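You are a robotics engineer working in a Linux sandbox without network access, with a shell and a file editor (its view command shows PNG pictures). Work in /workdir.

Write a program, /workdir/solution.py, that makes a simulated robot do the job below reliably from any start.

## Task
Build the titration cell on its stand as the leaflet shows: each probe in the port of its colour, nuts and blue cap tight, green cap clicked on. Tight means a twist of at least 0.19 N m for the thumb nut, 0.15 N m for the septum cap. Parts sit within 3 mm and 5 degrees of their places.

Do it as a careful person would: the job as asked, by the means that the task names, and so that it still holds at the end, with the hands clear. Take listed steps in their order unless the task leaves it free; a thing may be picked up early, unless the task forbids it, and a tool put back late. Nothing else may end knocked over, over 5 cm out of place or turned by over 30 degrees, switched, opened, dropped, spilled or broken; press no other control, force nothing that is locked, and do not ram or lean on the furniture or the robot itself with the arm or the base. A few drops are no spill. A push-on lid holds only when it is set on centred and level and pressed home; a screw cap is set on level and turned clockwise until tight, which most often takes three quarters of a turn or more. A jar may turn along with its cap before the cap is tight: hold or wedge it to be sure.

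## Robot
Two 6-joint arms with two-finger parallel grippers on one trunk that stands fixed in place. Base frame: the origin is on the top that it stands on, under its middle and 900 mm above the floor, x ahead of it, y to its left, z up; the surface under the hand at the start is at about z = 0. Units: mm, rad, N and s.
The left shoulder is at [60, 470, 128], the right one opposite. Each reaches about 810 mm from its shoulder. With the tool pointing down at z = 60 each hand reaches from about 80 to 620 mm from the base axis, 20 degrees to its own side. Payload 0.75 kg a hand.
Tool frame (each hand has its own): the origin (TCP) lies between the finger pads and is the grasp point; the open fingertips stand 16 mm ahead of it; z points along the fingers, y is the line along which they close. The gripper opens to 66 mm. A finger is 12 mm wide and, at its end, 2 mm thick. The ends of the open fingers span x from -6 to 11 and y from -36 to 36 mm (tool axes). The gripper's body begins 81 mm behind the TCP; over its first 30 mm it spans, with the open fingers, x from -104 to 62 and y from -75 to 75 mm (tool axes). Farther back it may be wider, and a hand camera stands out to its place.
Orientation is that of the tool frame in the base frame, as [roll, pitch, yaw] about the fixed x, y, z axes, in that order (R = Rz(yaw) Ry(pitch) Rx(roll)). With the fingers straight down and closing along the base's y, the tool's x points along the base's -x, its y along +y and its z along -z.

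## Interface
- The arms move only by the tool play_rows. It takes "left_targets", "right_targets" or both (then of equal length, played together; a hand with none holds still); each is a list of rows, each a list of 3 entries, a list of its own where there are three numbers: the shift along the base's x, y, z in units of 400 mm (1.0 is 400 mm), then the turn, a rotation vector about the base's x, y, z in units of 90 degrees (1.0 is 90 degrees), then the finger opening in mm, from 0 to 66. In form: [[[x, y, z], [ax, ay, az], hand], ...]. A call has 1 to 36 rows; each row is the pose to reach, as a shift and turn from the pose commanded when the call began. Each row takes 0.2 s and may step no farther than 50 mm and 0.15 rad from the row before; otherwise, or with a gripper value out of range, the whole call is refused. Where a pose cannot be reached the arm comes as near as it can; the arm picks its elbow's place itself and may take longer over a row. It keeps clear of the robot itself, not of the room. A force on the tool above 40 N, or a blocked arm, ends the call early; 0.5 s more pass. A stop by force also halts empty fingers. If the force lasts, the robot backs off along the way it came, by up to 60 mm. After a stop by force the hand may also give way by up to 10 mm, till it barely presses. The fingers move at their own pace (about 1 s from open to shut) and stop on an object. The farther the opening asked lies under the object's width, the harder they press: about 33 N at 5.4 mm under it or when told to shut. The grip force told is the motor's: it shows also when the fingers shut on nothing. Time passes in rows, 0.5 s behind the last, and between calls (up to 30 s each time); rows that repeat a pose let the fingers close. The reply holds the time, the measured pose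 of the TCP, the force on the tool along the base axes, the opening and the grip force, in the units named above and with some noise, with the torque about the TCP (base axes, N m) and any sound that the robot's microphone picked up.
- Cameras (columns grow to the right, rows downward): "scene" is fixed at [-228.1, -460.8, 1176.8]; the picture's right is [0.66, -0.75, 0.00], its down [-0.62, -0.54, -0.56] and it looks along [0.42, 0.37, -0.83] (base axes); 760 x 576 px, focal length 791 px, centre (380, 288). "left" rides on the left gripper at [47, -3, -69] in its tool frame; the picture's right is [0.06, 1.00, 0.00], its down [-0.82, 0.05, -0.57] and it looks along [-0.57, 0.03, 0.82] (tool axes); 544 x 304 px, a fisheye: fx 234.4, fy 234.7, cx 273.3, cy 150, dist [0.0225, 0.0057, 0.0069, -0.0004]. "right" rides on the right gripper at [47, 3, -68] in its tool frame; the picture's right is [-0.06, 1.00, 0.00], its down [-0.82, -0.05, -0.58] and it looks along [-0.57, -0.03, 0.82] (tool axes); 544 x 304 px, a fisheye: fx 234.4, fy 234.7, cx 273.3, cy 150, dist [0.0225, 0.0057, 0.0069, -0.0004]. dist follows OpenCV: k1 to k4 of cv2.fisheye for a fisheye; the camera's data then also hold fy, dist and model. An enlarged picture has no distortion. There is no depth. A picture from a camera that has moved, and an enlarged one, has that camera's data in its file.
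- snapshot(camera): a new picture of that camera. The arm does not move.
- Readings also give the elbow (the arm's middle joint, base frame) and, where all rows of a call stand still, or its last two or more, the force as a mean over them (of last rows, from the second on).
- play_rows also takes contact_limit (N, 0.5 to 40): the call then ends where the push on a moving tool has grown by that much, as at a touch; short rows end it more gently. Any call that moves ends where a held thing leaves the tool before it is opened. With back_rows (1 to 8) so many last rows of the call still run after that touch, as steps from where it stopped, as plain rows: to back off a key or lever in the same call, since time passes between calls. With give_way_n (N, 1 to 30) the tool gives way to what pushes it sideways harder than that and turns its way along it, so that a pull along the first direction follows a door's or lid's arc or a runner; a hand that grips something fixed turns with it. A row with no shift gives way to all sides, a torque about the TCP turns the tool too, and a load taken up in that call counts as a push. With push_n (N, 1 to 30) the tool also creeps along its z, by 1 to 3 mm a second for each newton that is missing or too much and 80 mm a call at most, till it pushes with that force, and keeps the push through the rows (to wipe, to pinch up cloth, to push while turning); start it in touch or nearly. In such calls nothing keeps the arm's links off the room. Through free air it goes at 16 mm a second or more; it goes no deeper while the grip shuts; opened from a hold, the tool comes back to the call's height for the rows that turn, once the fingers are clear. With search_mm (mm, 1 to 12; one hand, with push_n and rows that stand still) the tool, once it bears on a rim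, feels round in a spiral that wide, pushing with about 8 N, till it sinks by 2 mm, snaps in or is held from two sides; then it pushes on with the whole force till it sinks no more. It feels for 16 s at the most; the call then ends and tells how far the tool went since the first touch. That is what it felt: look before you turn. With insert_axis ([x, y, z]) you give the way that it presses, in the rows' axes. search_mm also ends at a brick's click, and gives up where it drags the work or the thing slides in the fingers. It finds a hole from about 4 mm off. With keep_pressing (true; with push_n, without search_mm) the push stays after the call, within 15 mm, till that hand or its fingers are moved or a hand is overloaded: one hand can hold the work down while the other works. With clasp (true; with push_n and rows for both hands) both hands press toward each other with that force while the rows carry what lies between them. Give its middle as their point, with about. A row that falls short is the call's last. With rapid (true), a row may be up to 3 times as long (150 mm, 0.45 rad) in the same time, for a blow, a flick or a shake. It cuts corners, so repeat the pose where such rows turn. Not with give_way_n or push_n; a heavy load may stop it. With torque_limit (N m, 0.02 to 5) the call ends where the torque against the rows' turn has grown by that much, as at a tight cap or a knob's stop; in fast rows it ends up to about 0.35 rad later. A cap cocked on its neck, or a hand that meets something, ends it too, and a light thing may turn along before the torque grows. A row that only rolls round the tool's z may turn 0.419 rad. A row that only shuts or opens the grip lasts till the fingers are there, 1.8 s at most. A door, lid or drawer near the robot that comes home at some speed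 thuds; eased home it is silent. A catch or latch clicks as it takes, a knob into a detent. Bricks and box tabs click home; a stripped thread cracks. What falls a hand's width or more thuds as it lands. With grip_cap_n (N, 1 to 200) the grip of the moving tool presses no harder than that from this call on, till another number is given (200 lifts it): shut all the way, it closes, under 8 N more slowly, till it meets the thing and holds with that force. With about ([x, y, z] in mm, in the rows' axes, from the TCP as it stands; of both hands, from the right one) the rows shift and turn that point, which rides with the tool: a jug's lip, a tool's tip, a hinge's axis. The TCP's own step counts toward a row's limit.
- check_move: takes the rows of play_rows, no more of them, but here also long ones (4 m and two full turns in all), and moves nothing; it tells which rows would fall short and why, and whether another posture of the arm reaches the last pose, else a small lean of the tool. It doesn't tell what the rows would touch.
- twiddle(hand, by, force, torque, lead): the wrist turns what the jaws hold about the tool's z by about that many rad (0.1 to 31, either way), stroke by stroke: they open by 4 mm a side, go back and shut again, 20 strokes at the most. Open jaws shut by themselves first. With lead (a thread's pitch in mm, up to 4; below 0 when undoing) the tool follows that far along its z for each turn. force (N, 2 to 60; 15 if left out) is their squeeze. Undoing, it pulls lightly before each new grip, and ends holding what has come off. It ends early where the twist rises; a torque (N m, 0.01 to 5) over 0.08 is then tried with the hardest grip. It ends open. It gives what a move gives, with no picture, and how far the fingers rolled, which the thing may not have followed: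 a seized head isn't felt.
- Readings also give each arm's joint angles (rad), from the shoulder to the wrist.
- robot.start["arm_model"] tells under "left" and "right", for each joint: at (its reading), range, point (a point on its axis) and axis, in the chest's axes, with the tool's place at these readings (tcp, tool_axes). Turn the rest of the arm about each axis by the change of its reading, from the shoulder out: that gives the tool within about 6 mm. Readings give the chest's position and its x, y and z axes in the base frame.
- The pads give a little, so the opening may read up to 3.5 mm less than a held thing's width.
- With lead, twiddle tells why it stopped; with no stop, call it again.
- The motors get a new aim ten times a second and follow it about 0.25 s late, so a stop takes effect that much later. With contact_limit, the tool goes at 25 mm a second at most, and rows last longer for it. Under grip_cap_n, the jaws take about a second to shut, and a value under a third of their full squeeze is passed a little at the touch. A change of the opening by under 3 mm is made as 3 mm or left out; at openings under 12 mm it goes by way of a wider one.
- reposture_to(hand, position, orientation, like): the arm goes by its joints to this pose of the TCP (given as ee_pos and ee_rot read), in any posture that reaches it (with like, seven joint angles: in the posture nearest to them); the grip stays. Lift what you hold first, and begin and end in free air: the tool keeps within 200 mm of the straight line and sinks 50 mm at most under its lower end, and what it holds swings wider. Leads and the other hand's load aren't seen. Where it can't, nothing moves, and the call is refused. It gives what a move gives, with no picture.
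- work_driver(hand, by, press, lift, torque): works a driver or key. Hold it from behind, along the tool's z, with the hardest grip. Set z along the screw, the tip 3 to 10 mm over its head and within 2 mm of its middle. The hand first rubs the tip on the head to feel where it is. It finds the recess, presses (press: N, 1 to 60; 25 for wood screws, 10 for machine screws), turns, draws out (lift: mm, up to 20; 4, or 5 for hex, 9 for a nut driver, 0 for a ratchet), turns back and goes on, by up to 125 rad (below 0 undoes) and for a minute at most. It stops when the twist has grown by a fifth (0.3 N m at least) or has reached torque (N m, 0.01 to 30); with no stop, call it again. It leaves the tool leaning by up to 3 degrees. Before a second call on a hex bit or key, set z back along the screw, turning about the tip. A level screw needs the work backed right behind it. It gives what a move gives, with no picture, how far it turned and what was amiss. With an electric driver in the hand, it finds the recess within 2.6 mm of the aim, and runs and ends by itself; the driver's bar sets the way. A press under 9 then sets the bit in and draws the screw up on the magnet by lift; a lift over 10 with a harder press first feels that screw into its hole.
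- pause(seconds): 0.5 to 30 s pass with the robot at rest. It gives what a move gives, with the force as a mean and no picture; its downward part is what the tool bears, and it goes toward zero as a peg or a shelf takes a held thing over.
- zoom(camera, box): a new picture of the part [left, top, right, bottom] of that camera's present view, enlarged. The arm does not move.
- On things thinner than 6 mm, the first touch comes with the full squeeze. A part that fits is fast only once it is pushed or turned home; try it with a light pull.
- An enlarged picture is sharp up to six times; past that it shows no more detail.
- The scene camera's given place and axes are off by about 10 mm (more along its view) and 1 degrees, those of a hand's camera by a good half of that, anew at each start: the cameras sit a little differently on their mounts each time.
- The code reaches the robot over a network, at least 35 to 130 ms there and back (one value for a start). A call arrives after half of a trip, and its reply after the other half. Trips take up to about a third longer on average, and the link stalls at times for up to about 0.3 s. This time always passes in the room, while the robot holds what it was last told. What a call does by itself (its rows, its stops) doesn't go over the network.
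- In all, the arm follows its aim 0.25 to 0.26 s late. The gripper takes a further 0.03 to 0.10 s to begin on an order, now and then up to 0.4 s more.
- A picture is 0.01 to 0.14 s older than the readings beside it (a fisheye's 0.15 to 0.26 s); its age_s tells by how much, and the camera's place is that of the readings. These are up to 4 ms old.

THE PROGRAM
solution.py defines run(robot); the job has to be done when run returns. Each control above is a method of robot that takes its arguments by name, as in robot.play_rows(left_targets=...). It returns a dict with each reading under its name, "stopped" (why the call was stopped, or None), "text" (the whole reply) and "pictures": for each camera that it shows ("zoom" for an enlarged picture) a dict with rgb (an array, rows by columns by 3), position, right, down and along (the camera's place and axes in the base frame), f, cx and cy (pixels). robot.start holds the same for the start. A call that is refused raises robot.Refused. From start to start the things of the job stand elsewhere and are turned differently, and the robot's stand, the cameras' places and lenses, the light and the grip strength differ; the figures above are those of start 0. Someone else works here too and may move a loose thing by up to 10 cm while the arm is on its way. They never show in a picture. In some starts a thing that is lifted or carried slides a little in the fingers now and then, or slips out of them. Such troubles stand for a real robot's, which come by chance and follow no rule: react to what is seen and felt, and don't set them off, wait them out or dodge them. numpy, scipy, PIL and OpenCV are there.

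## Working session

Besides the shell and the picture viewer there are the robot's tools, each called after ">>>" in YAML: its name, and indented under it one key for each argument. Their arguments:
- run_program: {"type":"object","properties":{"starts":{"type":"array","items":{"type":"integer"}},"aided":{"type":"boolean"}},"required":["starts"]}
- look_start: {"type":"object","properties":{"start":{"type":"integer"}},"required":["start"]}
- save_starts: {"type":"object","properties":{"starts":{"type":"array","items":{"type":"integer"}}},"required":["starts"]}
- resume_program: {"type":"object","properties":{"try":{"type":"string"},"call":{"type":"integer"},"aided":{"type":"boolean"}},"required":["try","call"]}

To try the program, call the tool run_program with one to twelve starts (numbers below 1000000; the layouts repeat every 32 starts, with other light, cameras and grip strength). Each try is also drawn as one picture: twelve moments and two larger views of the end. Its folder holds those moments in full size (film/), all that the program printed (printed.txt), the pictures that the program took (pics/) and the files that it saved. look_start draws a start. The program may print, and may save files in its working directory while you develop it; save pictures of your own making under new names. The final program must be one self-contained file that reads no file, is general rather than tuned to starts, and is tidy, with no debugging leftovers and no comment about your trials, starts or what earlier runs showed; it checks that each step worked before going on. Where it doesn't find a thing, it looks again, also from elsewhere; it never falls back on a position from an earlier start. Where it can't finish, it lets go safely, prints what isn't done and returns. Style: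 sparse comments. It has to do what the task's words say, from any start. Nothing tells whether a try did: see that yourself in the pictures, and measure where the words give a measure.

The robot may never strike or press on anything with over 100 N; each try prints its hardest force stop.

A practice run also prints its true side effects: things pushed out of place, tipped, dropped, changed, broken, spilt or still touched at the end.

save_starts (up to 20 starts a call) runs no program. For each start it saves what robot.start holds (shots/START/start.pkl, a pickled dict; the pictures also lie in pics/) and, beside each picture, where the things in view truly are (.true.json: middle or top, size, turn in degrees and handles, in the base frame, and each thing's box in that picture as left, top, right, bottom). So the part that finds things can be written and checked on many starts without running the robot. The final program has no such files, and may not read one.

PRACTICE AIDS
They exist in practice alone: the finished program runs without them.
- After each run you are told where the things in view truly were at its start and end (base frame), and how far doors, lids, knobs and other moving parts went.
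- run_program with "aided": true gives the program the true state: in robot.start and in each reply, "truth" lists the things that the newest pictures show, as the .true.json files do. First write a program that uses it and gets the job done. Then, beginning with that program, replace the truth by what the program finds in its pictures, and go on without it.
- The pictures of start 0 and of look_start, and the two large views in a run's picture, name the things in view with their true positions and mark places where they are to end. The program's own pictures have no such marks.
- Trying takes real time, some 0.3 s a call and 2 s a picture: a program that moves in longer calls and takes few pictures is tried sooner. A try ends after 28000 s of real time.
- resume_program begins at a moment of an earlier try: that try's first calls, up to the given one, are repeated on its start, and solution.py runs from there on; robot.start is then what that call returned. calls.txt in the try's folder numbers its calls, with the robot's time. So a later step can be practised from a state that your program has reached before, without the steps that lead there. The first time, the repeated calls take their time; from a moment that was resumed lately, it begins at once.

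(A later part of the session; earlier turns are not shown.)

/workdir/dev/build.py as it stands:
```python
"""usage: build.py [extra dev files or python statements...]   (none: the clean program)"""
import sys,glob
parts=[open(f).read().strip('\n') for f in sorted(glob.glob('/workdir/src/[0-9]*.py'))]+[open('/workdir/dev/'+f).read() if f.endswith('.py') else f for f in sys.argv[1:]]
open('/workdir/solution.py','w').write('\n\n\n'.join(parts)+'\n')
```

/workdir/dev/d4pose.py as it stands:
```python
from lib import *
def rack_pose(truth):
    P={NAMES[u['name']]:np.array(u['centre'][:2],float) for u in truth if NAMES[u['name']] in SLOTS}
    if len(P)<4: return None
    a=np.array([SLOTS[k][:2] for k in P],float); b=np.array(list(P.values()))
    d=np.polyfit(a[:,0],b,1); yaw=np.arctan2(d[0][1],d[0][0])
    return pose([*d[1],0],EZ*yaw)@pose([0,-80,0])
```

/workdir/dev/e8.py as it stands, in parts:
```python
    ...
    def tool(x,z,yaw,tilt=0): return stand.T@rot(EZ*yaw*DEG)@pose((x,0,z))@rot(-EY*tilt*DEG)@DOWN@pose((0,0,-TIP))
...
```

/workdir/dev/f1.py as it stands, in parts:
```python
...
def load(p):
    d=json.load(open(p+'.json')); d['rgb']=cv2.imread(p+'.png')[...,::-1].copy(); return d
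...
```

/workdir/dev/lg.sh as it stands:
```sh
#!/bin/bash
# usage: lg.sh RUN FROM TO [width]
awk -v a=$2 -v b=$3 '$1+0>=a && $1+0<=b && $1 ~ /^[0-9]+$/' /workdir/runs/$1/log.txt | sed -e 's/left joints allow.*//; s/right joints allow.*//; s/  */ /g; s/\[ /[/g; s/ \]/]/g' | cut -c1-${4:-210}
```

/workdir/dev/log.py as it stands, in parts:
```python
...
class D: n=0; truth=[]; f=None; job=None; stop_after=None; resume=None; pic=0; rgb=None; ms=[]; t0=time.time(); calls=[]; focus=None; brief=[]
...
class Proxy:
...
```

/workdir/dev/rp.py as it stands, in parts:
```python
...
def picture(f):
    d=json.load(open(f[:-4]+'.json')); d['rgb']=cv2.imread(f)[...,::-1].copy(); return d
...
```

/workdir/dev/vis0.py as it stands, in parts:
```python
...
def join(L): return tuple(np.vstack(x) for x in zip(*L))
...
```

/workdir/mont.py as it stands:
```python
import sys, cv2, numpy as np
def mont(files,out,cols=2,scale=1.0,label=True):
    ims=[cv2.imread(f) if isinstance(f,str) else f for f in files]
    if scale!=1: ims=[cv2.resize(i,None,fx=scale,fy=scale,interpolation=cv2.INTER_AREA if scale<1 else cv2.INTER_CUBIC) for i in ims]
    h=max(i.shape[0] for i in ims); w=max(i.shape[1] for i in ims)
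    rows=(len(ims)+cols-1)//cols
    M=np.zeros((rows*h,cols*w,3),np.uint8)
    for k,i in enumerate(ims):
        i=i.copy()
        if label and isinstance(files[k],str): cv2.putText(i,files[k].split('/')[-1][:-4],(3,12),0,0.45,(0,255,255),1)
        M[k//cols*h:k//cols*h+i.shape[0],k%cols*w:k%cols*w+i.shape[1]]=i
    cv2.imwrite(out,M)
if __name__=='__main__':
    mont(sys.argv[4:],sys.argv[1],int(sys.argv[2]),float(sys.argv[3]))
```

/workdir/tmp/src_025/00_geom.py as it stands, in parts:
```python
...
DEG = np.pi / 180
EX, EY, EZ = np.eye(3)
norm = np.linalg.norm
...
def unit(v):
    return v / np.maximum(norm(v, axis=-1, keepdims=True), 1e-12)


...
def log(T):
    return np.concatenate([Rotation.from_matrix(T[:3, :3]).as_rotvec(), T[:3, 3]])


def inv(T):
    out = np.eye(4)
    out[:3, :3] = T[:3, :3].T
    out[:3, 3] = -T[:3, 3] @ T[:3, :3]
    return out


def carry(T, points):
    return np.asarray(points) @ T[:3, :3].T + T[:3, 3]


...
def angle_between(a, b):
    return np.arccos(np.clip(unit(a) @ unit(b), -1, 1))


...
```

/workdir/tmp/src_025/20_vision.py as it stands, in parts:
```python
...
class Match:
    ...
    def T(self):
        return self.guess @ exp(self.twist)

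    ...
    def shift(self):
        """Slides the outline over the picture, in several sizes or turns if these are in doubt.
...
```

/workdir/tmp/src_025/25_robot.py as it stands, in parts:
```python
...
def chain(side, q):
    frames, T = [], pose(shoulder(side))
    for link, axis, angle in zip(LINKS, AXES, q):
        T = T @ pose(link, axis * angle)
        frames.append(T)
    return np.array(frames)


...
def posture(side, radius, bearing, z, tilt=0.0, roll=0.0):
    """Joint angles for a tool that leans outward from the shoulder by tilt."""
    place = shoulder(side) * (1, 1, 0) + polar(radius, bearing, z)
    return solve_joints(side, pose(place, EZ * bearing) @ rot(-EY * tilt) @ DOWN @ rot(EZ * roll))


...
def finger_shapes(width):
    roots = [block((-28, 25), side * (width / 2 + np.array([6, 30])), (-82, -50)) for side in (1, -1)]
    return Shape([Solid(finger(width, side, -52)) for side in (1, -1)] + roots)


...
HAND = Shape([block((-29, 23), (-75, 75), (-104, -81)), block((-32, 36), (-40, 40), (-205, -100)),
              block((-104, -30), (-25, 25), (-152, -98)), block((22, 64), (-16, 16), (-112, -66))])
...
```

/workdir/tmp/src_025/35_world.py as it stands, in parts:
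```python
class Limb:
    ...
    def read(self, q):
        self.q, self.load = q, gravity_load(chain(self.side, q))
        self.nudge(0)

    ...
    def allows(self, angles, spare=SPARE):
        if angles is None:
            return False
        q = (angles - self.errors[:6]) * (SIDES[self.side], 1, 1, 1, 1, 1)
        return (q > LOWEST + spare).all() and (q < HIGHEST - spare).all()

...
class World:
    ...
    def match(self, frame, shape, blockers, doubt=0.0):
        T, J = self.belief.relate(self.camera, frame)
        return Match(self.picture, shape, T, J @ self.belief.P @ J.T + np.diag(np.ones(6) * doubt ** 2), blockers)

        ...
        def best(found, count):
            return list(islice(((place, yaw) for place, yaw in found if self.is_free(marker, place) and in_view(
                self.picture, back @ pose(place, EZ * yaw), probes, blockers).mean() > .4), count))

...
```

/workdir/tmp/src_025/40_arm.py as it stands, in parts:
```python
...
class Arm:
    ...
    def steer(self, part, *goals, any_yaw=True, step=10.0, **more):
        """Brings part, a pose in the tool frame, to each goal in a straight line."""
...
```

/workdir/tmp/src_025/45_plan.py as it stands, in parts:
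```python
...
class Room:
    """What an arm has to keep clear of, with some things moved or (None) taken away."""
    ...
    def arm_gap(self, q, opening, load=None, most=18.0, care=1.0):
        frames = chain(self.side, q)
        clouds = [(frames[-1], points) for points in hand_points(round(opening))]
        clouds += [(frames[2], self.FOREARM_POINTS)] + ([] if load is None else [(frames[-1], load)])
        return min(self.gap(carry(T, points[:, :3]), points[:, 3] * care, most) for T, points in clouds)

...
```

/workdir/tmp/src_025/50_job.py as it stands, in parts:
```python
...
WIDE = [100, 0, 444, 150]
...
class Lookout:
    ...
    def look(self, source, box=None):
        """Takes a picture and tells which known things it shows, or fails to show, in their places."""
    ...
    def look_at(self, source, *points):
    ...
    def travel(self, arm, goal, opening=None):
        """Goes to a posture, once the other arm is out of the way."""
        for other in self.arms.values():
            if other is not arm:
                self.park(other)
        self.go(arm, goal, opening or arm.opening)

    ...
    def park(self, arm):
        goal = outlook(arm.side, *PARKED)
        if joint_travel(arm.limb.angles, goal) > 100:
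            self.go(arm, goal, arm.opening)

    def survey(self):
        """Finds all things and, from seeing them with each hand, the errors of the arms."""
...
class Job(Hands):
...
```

```bash
cd /workdir && python - <<'E'
import pickle
for run,a,b in(('025_start15',758,819),('025_start3',300,375)):
    C=pickle.load(open(f'runs/{run}/calls.pkl','rb')); last=None
    for n in range(a,b):
        r=C[n-1][2]; T={u['name'][:6]:u for u in r.get('truth',[])}
        if 'stirri' in T and 'cell s' in T:
            s=(T['cell s']['centre'],T['cell s']['yaw'],T['cell s']['tilt'],[x-y for x,y in zip(T['stirri']['centre'],T['cell s']['centre'])],T['stirri']['yaw'],T['stirri']['tilt'])
            if s!=last: print(n,C[n-1][0],s)
            last=s
E
```

```text
758 zoom ([477.0, -282.0, 77.0], -131.0, 0, [-2.0, -2.0, -29.0], 169.0, 1)
766 play_rows ([458.0, -207.0, 77.0], -116.0, 0, [0.0, -5.0, -29.0], -176.0, 1)
767 play_rows ([456.0, -201.0, 77.0], -113.0, 0, [0.0, -5.0, -29.0], -173.0, 1)
783 play_rows ([430.0, -142.0, 77.0], -100.0, 0, [3.0, -7.0, -29.0], -161.0, 1)
814 play_rows ([392.0, -85.0, 77.0], -92.0, 0, [3.0, -7.0, -29.0], -152.0, 1)
300 play_rows ([496.0, -394.0, 77.0], -101.0, 0, [-1.0, -1.0, -29.0], 169.0, 0)
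314 play_rows ([495.0, -394.0, 77.0], -101.0, 0, [0.0, -1.0, -29.0], 169.0, 0)
315 play_rows ([495.0, -395.0, 77.0], -101.0, 0, [0.0, 0.0, -29.0], 169.0, 0)
337 play_rows ([495.0, -394.0, 77.0], -101.0, 0, [0.0, -1.0, -29.0], 169.0, 0)
360 play_rows ([495.0, -394.0, 77.0], -101.0, 0, [-1.0, -1.0, -29.0], 169.0, 0)
369 play_rows ([494.0, -394.0, 77.0], -101.0, 0, [3.0, -1.0, -29.0], 170.0, 0)
```

```bash
cd /workdir && dev/lg.sh 025_start3 339 373 200 | grep ' \. ' | cut -c1-150; cat dev/stack.py
```

```text
339 . play r 1 t538 p [471.7 -331.2 166.7] F [4.3 1.2 0.8] Mz 0.02 q0.04 w 34.60 0.10 
340 . play r 5 t539 p [470.9 -331.2 202.] F [0.4 0.2 -3.7] Mz 0.03 q0.04 w 34.60 0.00 
341 . play r 6 t541 p [473.1 -332.4 203.5] F [-7.2 -2.4 -2.6] Mz 0.00 q0.05 w 44.50 0.00 
343 . play r 4 t543 p [472.7 -330.9 188.8] F [1.2 -0.1 2.2] Mz -0.02 q0.05 w 44.50 0.10 
345 . play r 5 t544 p [473.1 -330.9 167.2] F [1.6 0. 4.1] Mz -0.01 q0.05 w 44.50 0.00 
346 . play r 7 t546 p [473.2 -331.2 165.1] F [1.4 0. 1.8] Mz 0.02 q-2.70 w 44.50 0.10 
347 . play r 1 t547 p [473.1 -330.8 164.9] F [-2.8 -1.2 1.8] Mz 0.00 q-2.70 w 23.80 33.30 
348 . play r 15 t551 p [473.6 -330.4 164.] F [2.6 0.8 3.1] Mz 0.02 q2.59 w 23.20 33.30 
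349 . play r 1 t552 p [473.4 -330.2 163.8] F [0.1 0.3 1.] Mz -0.05 q2.59 w 35.30 0.10 
350 . play r 14 t556 p [472.1 -330.7 162.9] F [-2.8 -1.6 -0.6] Mz 0.02 q-2.69 w 35.30 0.00 
351 . play r 1 t556 p [472.3 -330.7 162.9] F [-0.1 0.5 4.5] Mz 0.01 q-2.69 w 23.90 32.90 
352 . play r 15 t560 p [473. -330.9 162.1] F [0.8 0.2 3.4] Mz 0.01 q2.58 w 23.40 33.20 
353 . play r 1 t561 p [473.1 -330.8 160.9] F [4.1 1.1 1.8] Mz -0.01 q2.59 w 35.50 0.00 
354 . play r 14 t564 p [472.5 -330.9 160.8] F [1. -0.3 1.2] Mz 0.01 q-2.69 w 35.50 0.00 
355 . play r 1 t565 p [472.4 -330.5 160.7] F [-0.4 -0.6 0.8] Mz 0.03 q-2.70 w 24.70 33.00 
356 . play r 15 t569 p [472.5 -331.2 160.2] F [-3. -1.8 1.] Mz 0.02 q2.59 w 24.70 33.00 
357 . play r 1 t570 p [472.7 -331.1 160.1] F [1.4 0.1 1.] Mz 0.03 q2.60 w 35.60 0.10 
358 . play r 14 t574 p [473.1 -330.8 159.5] F [-1.2 0.3 -0.5] Mz -0.05 q-2.69 w 35.60 0.10 
359 . play r 1 t574 p [472.4 -330.5 159.5] F [2.4 1.6 2.5] Mz -0.01 q-2.70 w 24.70 33.10 
360 . play r 15 t578 p [472.7 -330.8 158.8] F [-3.6 -1. 0.2] Mz 0.04 q2.59 w 24.70 33.00 
361 . play r 1 t579 p [472.7 -330.8 158.7] F [-0.3 -0.6 1.4] Mz 0.00 q2.60 w 35.60 0.10 
362 . play r 14 t582 p [472.9 -330.8 158.6] F [1.3 0.5 0.7] Mz -0.02 q-2.69 w 35.60 0.00 
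363 . play r 1 t584 p [472.8 -330.5 158.5] F [3.2 1. 2.2] Mz 0.00 q-2.70 w 23.20 33.00 
364 . play r 15 t587 p [472.9 -330.5 157.9] F [1.7 -0.1 0.9] Mz 0.04 q2.59 w 23.00 33.00 
365 . play r 1 t588 p [472.9 -330.5 157.8] F [2.8 1.1 2.6] Mz 0.00 q2.59 w 35.10 0.10 
366 . play r 13 t592 p [472.8 -330.7 157.6] F [2.2 1.7 1.] Mz 0.00 q-2.38 w 35.10 0.00 
367 . play r 1 t593 p [472.8 -330.2 157.5] F [2.8 0.7 3.3] Mz 0.04 q-2.38 w 24.70 32.90 
368 . play r 5 t594 p [472.9 -330.1 157.3] F [2.9 0.7 0.3] Mz 0.07 q-1.18 w 24.70 32.90 
369 . play r 35 t602 p [473.3 -331.5 157.1] F [1.2 1.1 2.9] Mz 0.01 q1.52 w 24.10 33.40 
370 . play r 15 t606 p [471.9 -331.4 156.6] F [1.8 0.2 5.2] Mz -0.01 q2.60 w 24.10 33.00 
371 . play r 1 t607 p [471.9 -331.4 156.6] F [0.2 0.8 0.6] Mz -0.01 q2.61 w 35.10 0.10 
372 . play r 6 t609 p [472. -331.3 202.] F [-0.4 0.3 -4.] Mz -0.01 q2.61 w 35.10 0.00 
import pickle,sys,numpy as np
for run in sys.argv[1:]:
    calls=pickle.load(open('/workdir/runs/%s/calls.pkl'%run,'rb')); st={}; last=None; print(run)
    for n,(name,k,rep) in enumerate(calls,1):
        if name not in('zoom','snapshot'): continue
        now={u['name']:np.array(u['centre']) for u in rep.get('truth') or []}
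        st.update(now)
        s=st.get('cell stirrer stand')
        if s is None or 'cell stirrer stand' not in now: continue
        o=[]
        for nm,z in(('centring ring',46),('glass titration cell',79),('stirring cross',48),('seal ring',119)):
            o.append('%s(%d,%d)'%(nm[:4],*(now[nm]-s)[:2]) if nm in now and abs(now[nm][2]-z)<2 and np.hypot(*(now[nm]-s)[:2])<15 else '')
        line=(tuple(s[:2]),o)
        if any(o) and (last is None or line[0]!=last[0] or any(a and a!=b for a,b in zip(o,last[1]))):
            print('  ',n,s[:2],*o)
            last=(line[0],[a or b for a,b in zip(o,last[1] if last else o)])
```

View /workdir/runs/025_start15/film.png

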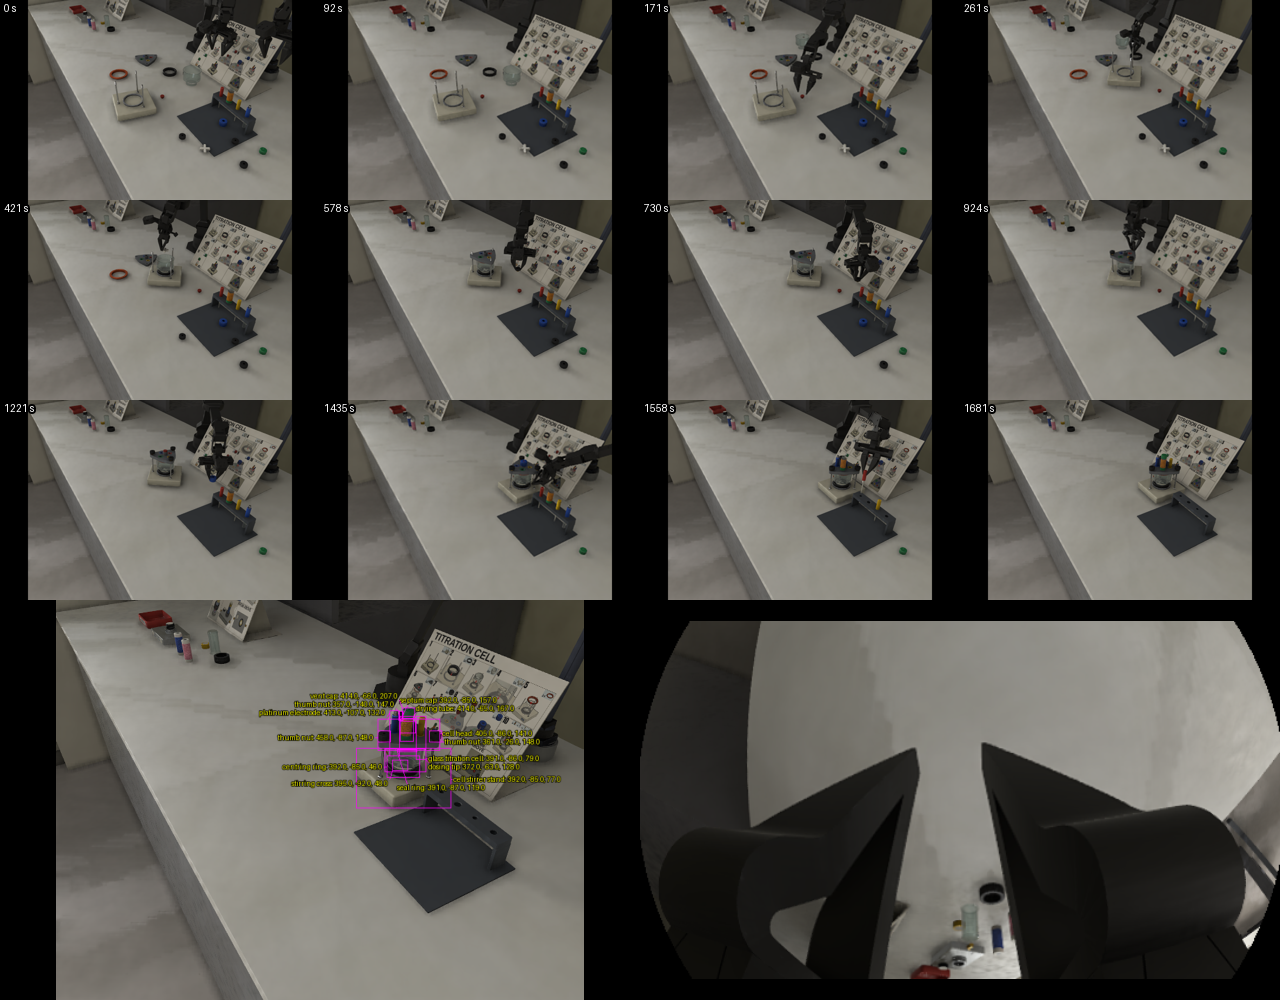

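```bash
cd /workdir && cat > dev/cross.py <<'E'
import pickle,sys,numpy as np,glob,re
for run in sys.argv[1:]:
    try: C=pickle.load(open(f'/workdir/runs/{run}/calls.pkl','rb'))
    except Exception: continue
    steps={int(l.split()[0]):' '.join(l.split()[1:3]) for l in open(f'/workdir/runs/{run}/log.txt') if re.match(r' *\d+ (STEP|TURN|HAUL )',l)}
    last=None; out=[]; tag=''
    for n,(name,k,r) in enumerate(C,1):
        tag=steps.get(n-1,tag)
        T={u['name'][:6]:u for u in r.get('truth') or []}
        if 'stirri' in T and 'cell s' in T and abs(T['stirri']['centre'][2]-48)<1.5 and 'cross' not in tag:
            d=np.subtract(T['stirri']['centre'],T['cell s']['centre'])[:2]; a=np.radians(T['cell s']['yaw']); c,s=np.cos(a),np.sin(a)
            d=np.array([c*d[0]+s*d[1],-s*d[0]+c*d[1]]); y=(T['stirri']['yaw']-T['cell s']['yaw'])%360
            if last is None or np.hypot(*(d-last[0]))>1.9 or abs(y-last[1])>3.5:
                out.append('%d-%d %s (%.0f,%.0f) y%.0f t%d'%(m if last else n,n,tag,*d,y,T['stirri']['tilt'])); last=d,y
            m=n; end=d
    if out: print(run,' | '.join(out),'END %.1f'%np.hypot(*end))
E
python dev/cross.py $(ls runs | grep -E '^0(1[1-9]|2)')
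```

```text
011_start8 106-106 STEP seal (-2,-1) y139 t0 END 2.2
013_start8 1-1  (-2,-1) y139 t0 END 2.0
016_start10 152-152 STEP seal (7,-0) y268 t0 END 7.1
016_start12 122-122 STEP seal (2,1) y90 t0 END 3.0
016_start8 162-162 STEP seal (4,-3) y93 t0 | 593-594 TURN blue (4,-1) y93 t0 | 752-753 STEP green (4,-3) y94 t0 END 5.0
018_start14 163-163 STEP seal (5,-2) y65 t0 END 5.1
018_start16 146-146 STEP seal (1,-0) y242 t0 END 0.0
018_start2 139-139 STEP seal (-1,-1) y1 t0 END 1.0
018_start8 196-196 STEP seal (0,-1) y121 t0 | 289-290 TURN nut (1,1) y121 t0 END 2.2
022_start14 144-144 STEP seal (2,-1) y59 t0 END 1.4
022_start19 204-204 STEP seal (-2,-0) y29 t0 | 222-223 STEP seal (1,0) y29 t0 END 1.0
022_start8 155-155 STEP seal (0,0) y120 t0 | 171-172 STEP seal (2,1) y121 t0 END 2.0
025_start15 269-269 STEP seal (1,-1) y300 t0 | 567-568 TURN nut (2,-2) y299 t0 | 730-731 TURN blue (3,-0) y300 t1 | 765-766 HAUL [-43.84 (4,2) y300 t1 | 782-783 HAUL [-37.16 (6,4) y299 t1 END 7.6
025_start19 159-159 STEP seal (-2,0) y301 t0 | 175-176 STEP seal (-1,2) y301 t1 | 182-183 STEP seal (-1,-0) y301 t0 END 1.0
025_start3 213-213 STEP seal (1,0) y270 t0 | 368-369 TURN nut (0,3) y271 t0 END 3.0
```

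```bash
cd /workdir && head -30 dev/coll.py; dev/lg.sh 025_start17 202 247 170 | grep -v 'glass true' | cut -c1-170
```

```text
"""Collects, for each thing, pictures with true camera-relative poses."""
from lib import *
from t3 import true_world
from d4pose import rack_pose
out=[]
for s in (0,1,2,3,4,7,8,10,12,15,16,17):
    D=pickle.load(open(f'../runs/008_start{s}/log.pkl','rb')); full=D['scene'][0]; truth=D['start']['truth']
    W=true_world(truth); Tr=rack_pose(truth)
    if Tr is not None: W['rack'].reset(GROUND,Tr,spread(.1,.3,.5,.2)); W['rack'].known=True
    for h in SIDES: W.limbs[h].read(myq(h,full['q'][h]))
    W.take_in('scene',dec(full)); W.find_leaflet()
    def keep(r,tag):
        out.append(dict(s=s,tag=tag,rec={k:v for k,v in r.items() if k in('png','position','right','down','along','f','cx','cy')},bal=W.balance[W.source],cam=W.camera.T.copy(),source=W.source,
          things=[(t.kind,t.T.copy()) for t in W.things if t.known],leaflet=W.leaflet,limbs={h:(l.q.copy(),l.errors.copy(),l.width) for h,l in W.limbs.items()}))
    for k,r in enumerate([full,full]+D['scene'][1:]):
        W.take_in('scene',dec(r)); W.track_all()
        if k: keep(r,r['tag'])
    for h in SIDES:
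      for rep in range(2):
        for i,r in enumerate(D[h]):
            L=W.limbs[h]; L.read(rec_q(r)); L.width=r['width']; W.take_in(h,dec(r))
            if not rep: W.see_fingers()
            ms=W.track_all()
            if rep and sum(m.seen for m in ms.values())>2: keep(r,h)
      W.limbs[h].read(myq(h,full['q'][h]))
pickle.dump(out,open('coll.pkl','wb')); print(len(out))
202 # s f4468 cent77/3 stan69/6
202 centring ring true [436. -208. 46.] tilt0 z[38.0, 54.0] est-true [1.7 2.2 -0.3] | stand true [1.9 2.1 1.2]
202 ended [(True, False), (True, False)] [-0.2 -0.1 -29.74 -0.25 -0.05 -1.03]
202 STEP glass real 447 cpu 31
202 PICK glass right slope 48* [726. -176. 40.]
203 . play r 18 t341 p [698.7 -143. 117.9] F [-11.6 -5.5 0.3] Mz 0.02 q-0.12 w 16.30 0.10 
204 # r f219 fing87/3 glas51/4
205 . play r 3 t342 p [700.9 -141.1 105.8] F [1.2 -0.1 2.1] Mz 0.05 q-0.11 w 16.30 0.00 
206 # r f219 fing86/3 glas45/1!(72)
207 # r f219 fing84/3 glas46/3!(69)
208 # r f219 fing86/2 glas42/2!(65)
209 # s f2160 seal94/0 cent78/0 stan60/1 glas57/0
210 . play r 6 t345 p [701.2 -140.9 75.5] F [2.6 0.7 3.8] Mz 0.01 q-0.12 w 16.50 0.10 
211 . play r 3 t346 p [701. -141. 74.5] F [-1.1 -1.4 0.9] Mz -0.01 q-0.12 w 16.50 0.00 
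212 . play r 3 t347 p [699.7 -140. 73.4] F [9. 4.1 1.] Mz -0.02 q-0.13 w 16.50 0.40 
213 . play r 3 t348 p [698.5 -140.7 67.6] F [4.1 2.8 3.7] Mz -0.03 q-0.13 w 16.30 0.10 
214 . play r 1 t349 p [699. -141.3 67.5] F [-0.7 0.1 1.2] Mz -0.01 q-0.12 w 5.70 21.30 
215 . play r 1 t350 p [698. -141.6 66.5] F [-1.1 -1.7 3.] Mz 0.03 q-0.12 w 15.60 0.10 
215 trouble the fingers missed the glass
215 PICK glass right slope 54* [726. -176. 40.]
216 . play r 6 t352 p [697.9 -143.1 113.5] F [0.6 0.3 -4.5] Mz 0.00 q-0.10 w 15.80 0.10 
217 . play r 7 t354 p [698.3 -140.5 115.] F [12.9 6.9 -1.] Mz 0.00 q-0.14 w 15.80 0.00 
218 # r f219 fing84/1 glas37/9!(100)
219 # r f219 fing84/1 glas29/4!(100)
220 # r f219 fing85/1 glas38/3!(100)
221 # s f2160 seal93/0 cent78/0 stan59/1 glas59/4
221 trouble the glass was not where it had been
221 PICK glass right slope 54* [721. -168. 51.]
222 . play r 7 t357 p [694.6 -130.8 123.3] F [-12.3 -5.9 -1.4] Mz 0.02 q-0.05 w 15.80 0.00 
223 # r f219 fing85/0 glas21/12!(78)
224 # r f219 fing85/0 glas39/9!(73)
225 # r f219 fing83/1 glas43/5!(71)
226 # s f2129 seal95/0 cent80/0 stan56/1 glas67/0
227 . play r 3 t359 p [695.7 -127. 115.6] F [-10.7 -6. -0.4] Mz -0.01 q-0.05 w 15.80 0.00 
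228 # r f219 fing86/0 glas24/3!(78)
229 # r f219 fing85/0 glas33/12!(59)
230 # r f219 fing86/0 glas38/2!(100)
231 # s f2119 seal92/0 cent78/0 stan59/0 glas57/0
232 . play r 6 t361 p [697.2 -122.4 91.3] F [0. -0.5 6.] Mz -0.01 q-0.05 w 15.40 0.00 
233 . play r 3 t362 p [696.4 -119.9 90.3] F [5.2 5.5 8.] Mz -0.05 q-0.07 w 15.40 0.00 
234 . play r 3 t364 p [695.5 -119. 90.1] F [4.5 3.9 7.9] Mz 0.02 q-0.05 w 15.30 0.20 
235 . play r 3 t365 p [693.5 -115.4 88.6] F [-1.6 1.4 6.6] Mz -0.01 q-0.05 w 15.10 0.00 
235 trouble the hand does not get to its place
235 PICK glass right slope 54* [723. -164. 55.]
236 . play r 6 t367 p [695.4 -120.9 121.5] F [-1.8 -0.5 -2.9] Mz 0.00 q-0.05 w 15.80 0.00 
237 . play r 3 t368 p [697.6 -133. 121.8] F [13.5 7.2 0.2] Mz -0.03 q-0.06 w 15.80 0.10 
238 # r f219 fing88/0 glas25/4!(92)
239 # r f219 fing87/0 glas33/9!(90)
240 # r f219 fing88/0 glas39/3!(95)
241 # s f2110 seal96/0 cent79/0 stan63/0 glas60/0
242 . play r 3 t370 p [700.7 -130.8 113.1] F [-9.6 -4.4 0.1] Mz -0.06 q-0.05 w 15.80 0.10 
243 # r f219 fing85/0 glas22/0!(78)
244 # r f219 fing86/0 glas35/20!(70)
245 # r f219 fing86/0 glas53/14
246 . play r 8 t372 p [630.1 -171.2 75.6] F [10. 5.5 -1.2] Mz -0.03 q-0.07 w 15.80 0.10 
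247 . play r 16 t377 p [555.8 -206.4 56.7] F [-6. -2.6 0.1] Mz 0.01 q0.01 w 15.80 0.00 stopped in row 16 (right hand): the force on the tool passed its limit at 40 N (the
247 trouble stopped in row 16 (right hand): the force on the tool passed its limit at 40 N (the readings are from after the stop); the commanded pose is now the measured 
247 trouble no arm can bring the glass to its place
247 trouble no arm can bring the glass to its place
247 trouble no arm can bring the glass to its place
247 trouble no arm can bring the glass to its place
247 trouble no arm can bring the glass to its place
247 trouble no arm can bring the glass to its place
247 trouble no arm can bring the glass to its place
247 SKIPPED glass no arm can bring the glass to its place
```

```bash
cd /workdir && cat > dev/h1.py <<'E'
def run(robot):
    robot=Proxy(robot); J=Job(robot); J.survey(); W=J.world; arm=J.arms['right']; L=arm.limb
    rng=np.random.default_rng(1); eye=W.scene.T[:3,3]; out=[]
    R=Room(W,'right')
    for k,axis in enumerate(([0,1,0],[0,-1,0],[1,0,0],[-1,0,0],[1,0,.9],[-1,0,.9])):
        axis=unit(np.array(axis,float)); best=[]
        for _ in range(30000):
            q=posture('right',rng.uniform(330,620),rng.uniform(-.3,.7),rng.uniform(180,380),0,0)
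            if q is None: continue
            q[3:]=rng.uniform(-2.3,2.3),rng.uniform(.4,1.9),rng.uniform(-2.7,2.7)
            T=chain('right',q)[-1]; mid=carry(T,[0,0,-100]); uv=carry(inv(W.scene.T),mid); uv=uv[:2]/uv[2]*791
            if T[2,3]<150 or abs(uv[0])>290 or abs(uv[1])>200: continue
            best.append((angle_between(T[:3,:3]@axis,eye-mid),q))
        for a,q in sorted(best,key=lambda b:b[0])[:20]:
            if not L.allows(q) or R.arm_gap(q,30)<15: continue
            try: J.travel(arm,q,30.)
            except Trouble: continue
            J.look('right',WIDE)
            J.look_at('scene',carry(L.tool.T,list(product((-110,70),(-80,80),(-210,20)))))
            out.append(dict(rgb=D.rgb,cam=W.camera.T.copy(),tool=L.tool.T.copy(),f=W.picture.f,c=W.picture.centre,a=a,width=L.width)); break
    pickle.dump(out,open('hand.pkl','wb'))
    J.park(arm)
    arm.opening=4.
    for tilt in (45,54,60,66,72,78):
        for b in (-.3,-.15,0,.15,.3,-.45):
            q=posture('right',680,b,90,tilt*DEG); q0=posture('right',680,b,25,tilt*DEG)
            if q is not None and q0 is not None and L.allows(q,0) and R.arm_gap(posture('right',680,b,55,tilt*DEG),4,most=5)>0: break
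        try:
            J.travel(arm,q,4.)
            T=L.tool.T.copy(); T[2,3]=40; arm.steer(np.eye(4),T,any_yaw=False)
            zs=[]
            for z in np.arange(34,-8,-3):
                T[2,3]=z; arm.steer(np.eye(4),T,any_yaw=False,touch=True); zs.append((round(L.tool.T[2,3],1),round(angle_between(L.tool.T[:3,2],-EZ)/DEG,1)))
            print(tilt,b,L.q,' '.join('%.1f/%.1f'%z for z in zs))
            arm.shift(EZ*80)
        except Trouble as t: print(tilt,t); arm.shift(EZ*80)
E
python dev/build.py log.py h1.py
```

```text
(no output)
```

>>> run_program:
  starts: [13]

```text
start 13: the program ran to its end; ended at 201 s after 78 calls; force stops 0; side effects: none; picture: runs/026_start13/film.png
truly, at the start (base frame, mm): cell stirrer stand middle [255.0, 203.0, 77.0], turned 90.0 degrees; centring ring middle [429.0, 346.0, 8.0], turned 116.0 degrees; glass titration cell middle [273.0, 374.0, 41.0], turned 173.0 degrees; seal ring middle [233.0, 522.0, 6.0], turned -103.0 degrees; cell head middle [413.0, 529.0, 16.0], turned 76.0 degrees; rubber septum middle [483.0, 87.0, 7.0], turned 133.0 degrees; drying tube middle [370.0, -20.0, 101.0], turned -90.0 degrees; platinum electrode middle [370.0, -120.0, 67.0], turned -90.0 degrees; dosing tip middle [370.0, -70.0, 63.0], turned -90.0 degrees; drain tube middle [370.0, 30.0, 63.0], turned -90.0 degrees; thumb nut middle [487.0, 153.0, 9.0], turned 66.0 degrees; thumb nut middle [164.0, -180.0, 9.0], turned 114.0 degrees; thumb nut middle [116.0, 84.0, 9.0], turned 84.0 degrees; septum cap middle [474.0, 215.0, 11.0], turned -164.0 degrees; vent cap middle [129.0, -78.0, 10.0], turned 93.0 degrees; probe holder middle [290.0, -45.0, 37.0], turned -90.0 degrees
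truly, at the end (base frame, mm): cell stirrer stand middle [255.0, 203.0, 77.0], turned 90.0 degrees; centring ring middle [429.0, 346.0, 8.0], turned 116.0 degrees; glass titration cell middle [273.0, 374.0, 41.0], turned 173.0 degrees; stirring cross middle [414.0, 26.0, 8.0], turned -98.0 degrees; seal ring middle [233.0, 522.0, 6.0], turned -103.0 degrees; cell head middle [413.0, 529.0, 16.0], turned 76.0 degrees; rubber septum middle [483.0, 87.0, 7.0], turned 133.0 degrees; drying tube middle [370.0, -20.0, 101.0], turned -90.0 degrees; platinum electrode middle [370.0, -120.0, 67.0], turned -90.0 degrees; dosing tip middle [370.0, -70.0, 63.0], turned -90.0 degrees; drain tube middle [370.0, 30.0, 63.0], turned -90.0 degrees; thumb nut middle [487.0, 153.0, 9.0], turned 66.0 degrees; thumb nut middle [164.0, -180.0, 9.0], turned 114.0 degrees; thumb nut middle [116.0, 84.0, 9.0], turned 84.0 degrees; septum cap middle [474.0, 215.0, 11.0], turned -164.0 degrees; vent cap middle [129.0, -78.0, 10.0], turned 93.0 degrees
45 -0.3 [-0.27  0.86  1.13 -0.05  0.31 -0.01] 34.4/45.0 30.7/44.8 28.8/44.8 26.7/45.1 23.7/45.0 22.9/45.2 22.8/45.5 22.8/46.1 22.6/46.3 22.4/46.5 22.6/47.1 22.4/47.0 22.2/47.5 22.1/47.5
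54 -0.3 [-0.27  0.84  1.27  0.03  0.03 -0.09] 36.2/53.8 32.3/53.7 29.9/53.8 28.3/54.1 23.8/54.1 22.0/54.0 21.9/54.2 21.6/54.9 21.7/54.8 21.4/55.6 21.3/55.6 21.3/55.8 21.3/56.0 20.9/56.7
60 there is no free way for the arm
66 there is no free way for the arm
72 there is no free way for the arm
78 there is no free way for the arm
```

```bash
cd /workdir/dev && cat > h2.py <<'E'
from lib import *
H=pickle.load(open('../runs/026_start13/hand.pkl','rb')); ims=[]
for h in H:
    img=(255*(h['rgb'][...,::-1]/255.)**.45).astype(np.uint8).copy(); back=inv(h['cam'])@h['tool']
    for sh,col in((HAND,(0,255,255)),(finger_shapes(round(h['width'])),(255,200,0))):
      for s in sh.solids:
        P=carry(back,s.corners); uv=P[:,:2]/P[:,2:]*h['f']+h['c']
        cv2.polylines(img,[cv2.convexHull((uv*16).astype(np.int32))],True,col,1,cv2.LINE_AA,4)
    print(img.shape,h['a']/DEG,h['f']/norm(back[:3,3])); ims.append(cv2.resize(img,None,fx=600/max(img.shape),fy=600/max(img.shape)))
mont(ims,'../tmp/m.png',3)
E
python h2.py
```

```text
Traceback (most recent call last):
  File "/workdir/dev/h2.py", line 10, in <module>
    mont(ims,'../tmp/m.png',3)
    ~~~~^^^^^^^^^^^^^^^^^^^^^^
  File "/workdir/mont.py", line 5, in mont
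    h=max(i.shape[0] for i in ims); w=max(i.shape[1] for i in ims)
ValueError: max() iterable argument is empty
```

View /workdir/tmp/m.png

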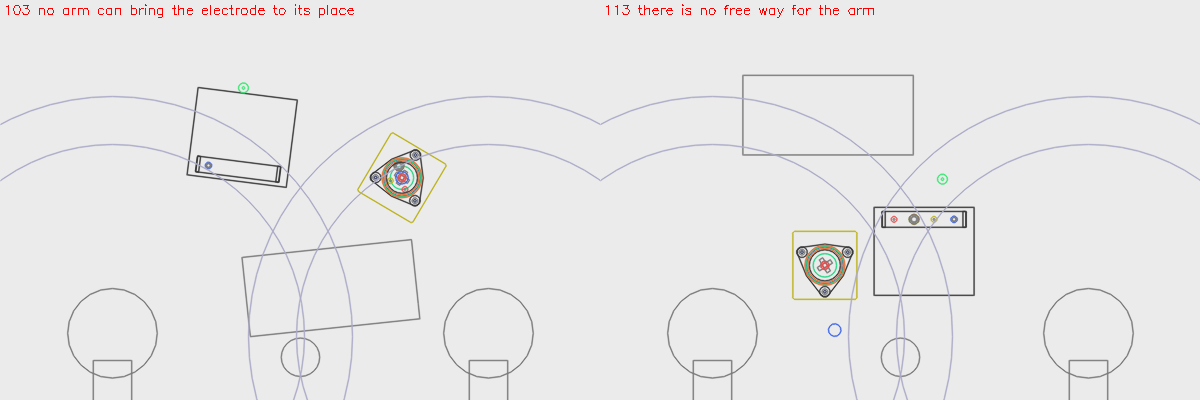

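```bash
cd /workdir && dev/lg.sh 026_start13 36 45 150 | cut -c1-150 | head -20; python - <<'E'
import json,glob
print(open(sorted(glob.glob('/workdir/runs/026_start13/pics/*scene.json'))[0]).read()[:400])
E
```

```text
 36 . play r 15 t94 p [166.8 -183.9 315.3] F [1. 6.2 3.7] Mz 0.01 q-1.21 w 65.90 0.10 
 37 # r f260 fing100/0 rack97/1 elec100/0 dosi100/0 dryi90/0 gree75/0 nut100/1 stan86/6
 38 . play r 25 t100 p [332.3 -449.7 318.2] F [4.6 0.3 3.5] Mz 0.01 q-0.59 w 65.90 0.00 
 39 . play r 26 t105 p [177. -684.7 316.5] F [2.4 -3.1 3.8] Mz -0.01 q0.01 w 65.90 0.00 
 40 # s f791 rack98/0 elec90/0 drai100/0 dosi100/0 seal93/0 dryi74/0 blue100/0 gree99/1 nut100/1 nut96/1 sept95/1 glas43/0!(40) cros66/2
 41 . play r 24 t134 p [717.5 -656. 89.] F [-9.9 2.6 0.8] Mz -0.02 q0.01 w 5.10 0.00 
 42 . play r 8 t136 p [717.3 -653.7 39.2] F [0.9 -0.1 2.7] Mz -0.01 q0.01 w 5.10 0.00 
 43 . play r 3 t137 p [717.5 -654.5 32.9] F [-7.8 1.1 1.7] Mz -0.01 q0.01 w 5.10 0.00 
 44 . play r 3 t138 p [717.7 -653.4 29.1] F [-2.6 0.3 0.5] Mz -0.02 q-0.01 w 5.10 0.00 
 45 . play r 3 t139 p [717.9 -653.8 27.2] F [0.3 0. 2.8] Mz -0.05 q-0.00 w 5.10 0.00 
{"position": [-313.4, 880.1, 1139.3], "right": [-0.8227, -0.5685, 0.0], "down": [-0.4306, 0.6232, -0.6528], "along": [0.3711, -0.5371, -0.7575], "f": 791.3, "cx": 380.0, "cy": 288.0, "age_s": 0.028}
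```

```bash
cd /workdir && cat > dev/h1.py <<'E'
def run(robot):
    robot=Proxy(robot); J=Job(robot); J.survey(); W=J.world; arm=J.arms['left']; L=arm.limb
    rng=np.random.default_rng(1); eye=W.scene.T[:3,3]; out=[]
    R=Room(W,'left')
    for k,axis in enumerate(([0,1,0],[0,-1,0],[1,0,0],[-1,0,0],[1,0,.9],[-1,0,.9])):
        axis=unit(np.array(axis,float)); best=[]
        for _ in range(20000):
            q=posture('left',rng.uniform(250,560),rng.uniform(-1.1,.2),rng.uniform(180,330),0,0)
            if q is None: continue
            q[3:]=rng.uniform(-2.3,2.3),rng.uniform(.4,1.9),rng.uniform(-2.7,2.7)
            T=chain('left',q)[-1]; mid=carry(T,[0,0,-100]); uv=carry(inv(W.scene.T),mid); uv=uv[:2]/uv[2]*791
            if T[2,3]<150 or abs(uv[0])>310 or abs(uv[1])>220: continue
            best.append((angle_between(T[:3,:3]@axis,eye-mid),q))
        print(len(best))
        for a,q in sorted(best,key=lambda b:b[0])[:200]:
            if not L.allows(q) or R.arm_gap(q,30)<15: continue
            try: J.travel(arm,q,30.)
            except Trouble: continue
            J.look('left',WIDE)
            J.look_at('scene',carry(L.tool.T,list(product((-110,70),(-80,80),(-210,20)))))
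            out.append(dict(rgb=D.rgb,cam=W.camera.T.copy(),tool=L.tool.T.copy(),f=W.picture.f,c=W.picture.centre,a=a,width=L.width)); break
    pickle.dump(out,open('hand.pkl','wb'))
E
python dev/build.py log.py h1.py
```

```text
(no output)
```

>>> run_program:
  starts: [13]
  aided: true

```text
start 13: the program ran to its end; ended at 179 s after 63 calls; force stops 0; side effects: none; picture: runs/027_start13/film.png
truly, at the start (base frame, mm): cell stirrer stand middle [255.0, 203.0, 77.0], turned 90.0 degrees; centring ring middle [429.0, 346.0, 8.0], turned 116.0 degrees; glass titration cell middle [273.0, 374.0, 41.0], turned 173.0 degrees; seal ring middle [233.0, 522.0, 6.0], turned -103.0 degrees; cell head middle [413.0, 529.0, 16.0], turned 76.0 degrees; rubber septum middle [483.0, 87.0, 7.0], turned 133.0 degrees; drying tube middle [370.0, -20.0, 101.0], turned -90.0 degrees; platinum electrode middle [370.0, -120.0, 67.0], turned -90.0 degrees; dosing tip middle [370.0, -70.0, 63.0], turned -90.0 degrees; drain tube middle [370.0, 30.0, 63.0], turned -90.0 degrees; thumb nut middle [487.0, 153.0, 9.0], turned 66.0 degrees; thumb nut middle [164.0, -180.0, 9.0], turned 114.0 degrees; thumb nut middle [116.0, 84.0, 9.0], turned 84.0 degrees; septum cap middle [474.0, 215.0, 11.0], turned -164.0 degrees; vent cap middle [129.0, -78.0, 10.0], turned 93.0 degrees; probe holder middle [290.0, -45.0, 37.0], turned -90.0 degrees
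truly, at the end (base frame, mm): cell stirrer stand middle [255.0, 203.0, 77.0], turned 90.0 degrees; centring ring middle [429.0, 346.0, 8.0], turned 116.0 degrees; glass titration cell middle [273.0, 374.0, 41.0], turned 173.0 degrees; stirring cross middle [414.0, 26.0, 8.0], turned -98.0 degrees; seal ring middle [233.0, 522.0, 6.0], turned -103.0 degrees; cell head middle [413.0, 529.0, 16.0], turned 76.0 degrees; rubber septum middle [483.0, 87.0, 7.0], turned 133.0 degrees; drying tube middle [370.0, -20.0, 101.0], turned -90.0 degrees; platinum electrode middle [370.0, -120.0, 67.0], turned -90.0 degrees; dosing tip middle [370.0, -70.0, 63.0], turned -90.0 degrees; drain tube middle [370.0, 30.0, 63.0], turned -90.0 degrees; thumb nut middle [487.0, 153.0, 9.0], turned 66.0 degrees; thumb nut middle [164.0, -180.0, 9.0], turned 114.0 degrees; thumb nut middle [116.0, 84.0, 9.0], turned 84.0 degrees; septum cap middle [474.0, 215.0, 11.0], turned -164.0 degrees; vent cap middle [129.0, -78.0, 10.0], turned 93.0 degrees
11518
11462
11386
11323
11404
11585
```

```bash
cd /workdir/dev && sed -i 's/026_start13/027_start13/' h2.py && python h2.py
```

```text
(576, 760, 3) 1.4611248689253464 1.7413053995312697
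(576, 760, 3) 0.7887701284229918 1.8334001432227063
(576, 760, 3) 0.7467565884589837 2.647688696157318
(576, 760, 3) 0.16351908260532488 1.8760204095813442
(576, 760, 3) 1.8133072041737686 1.8659700898570781
(576, 760, 3) 0.21496529878096746 2.131536889657779
```

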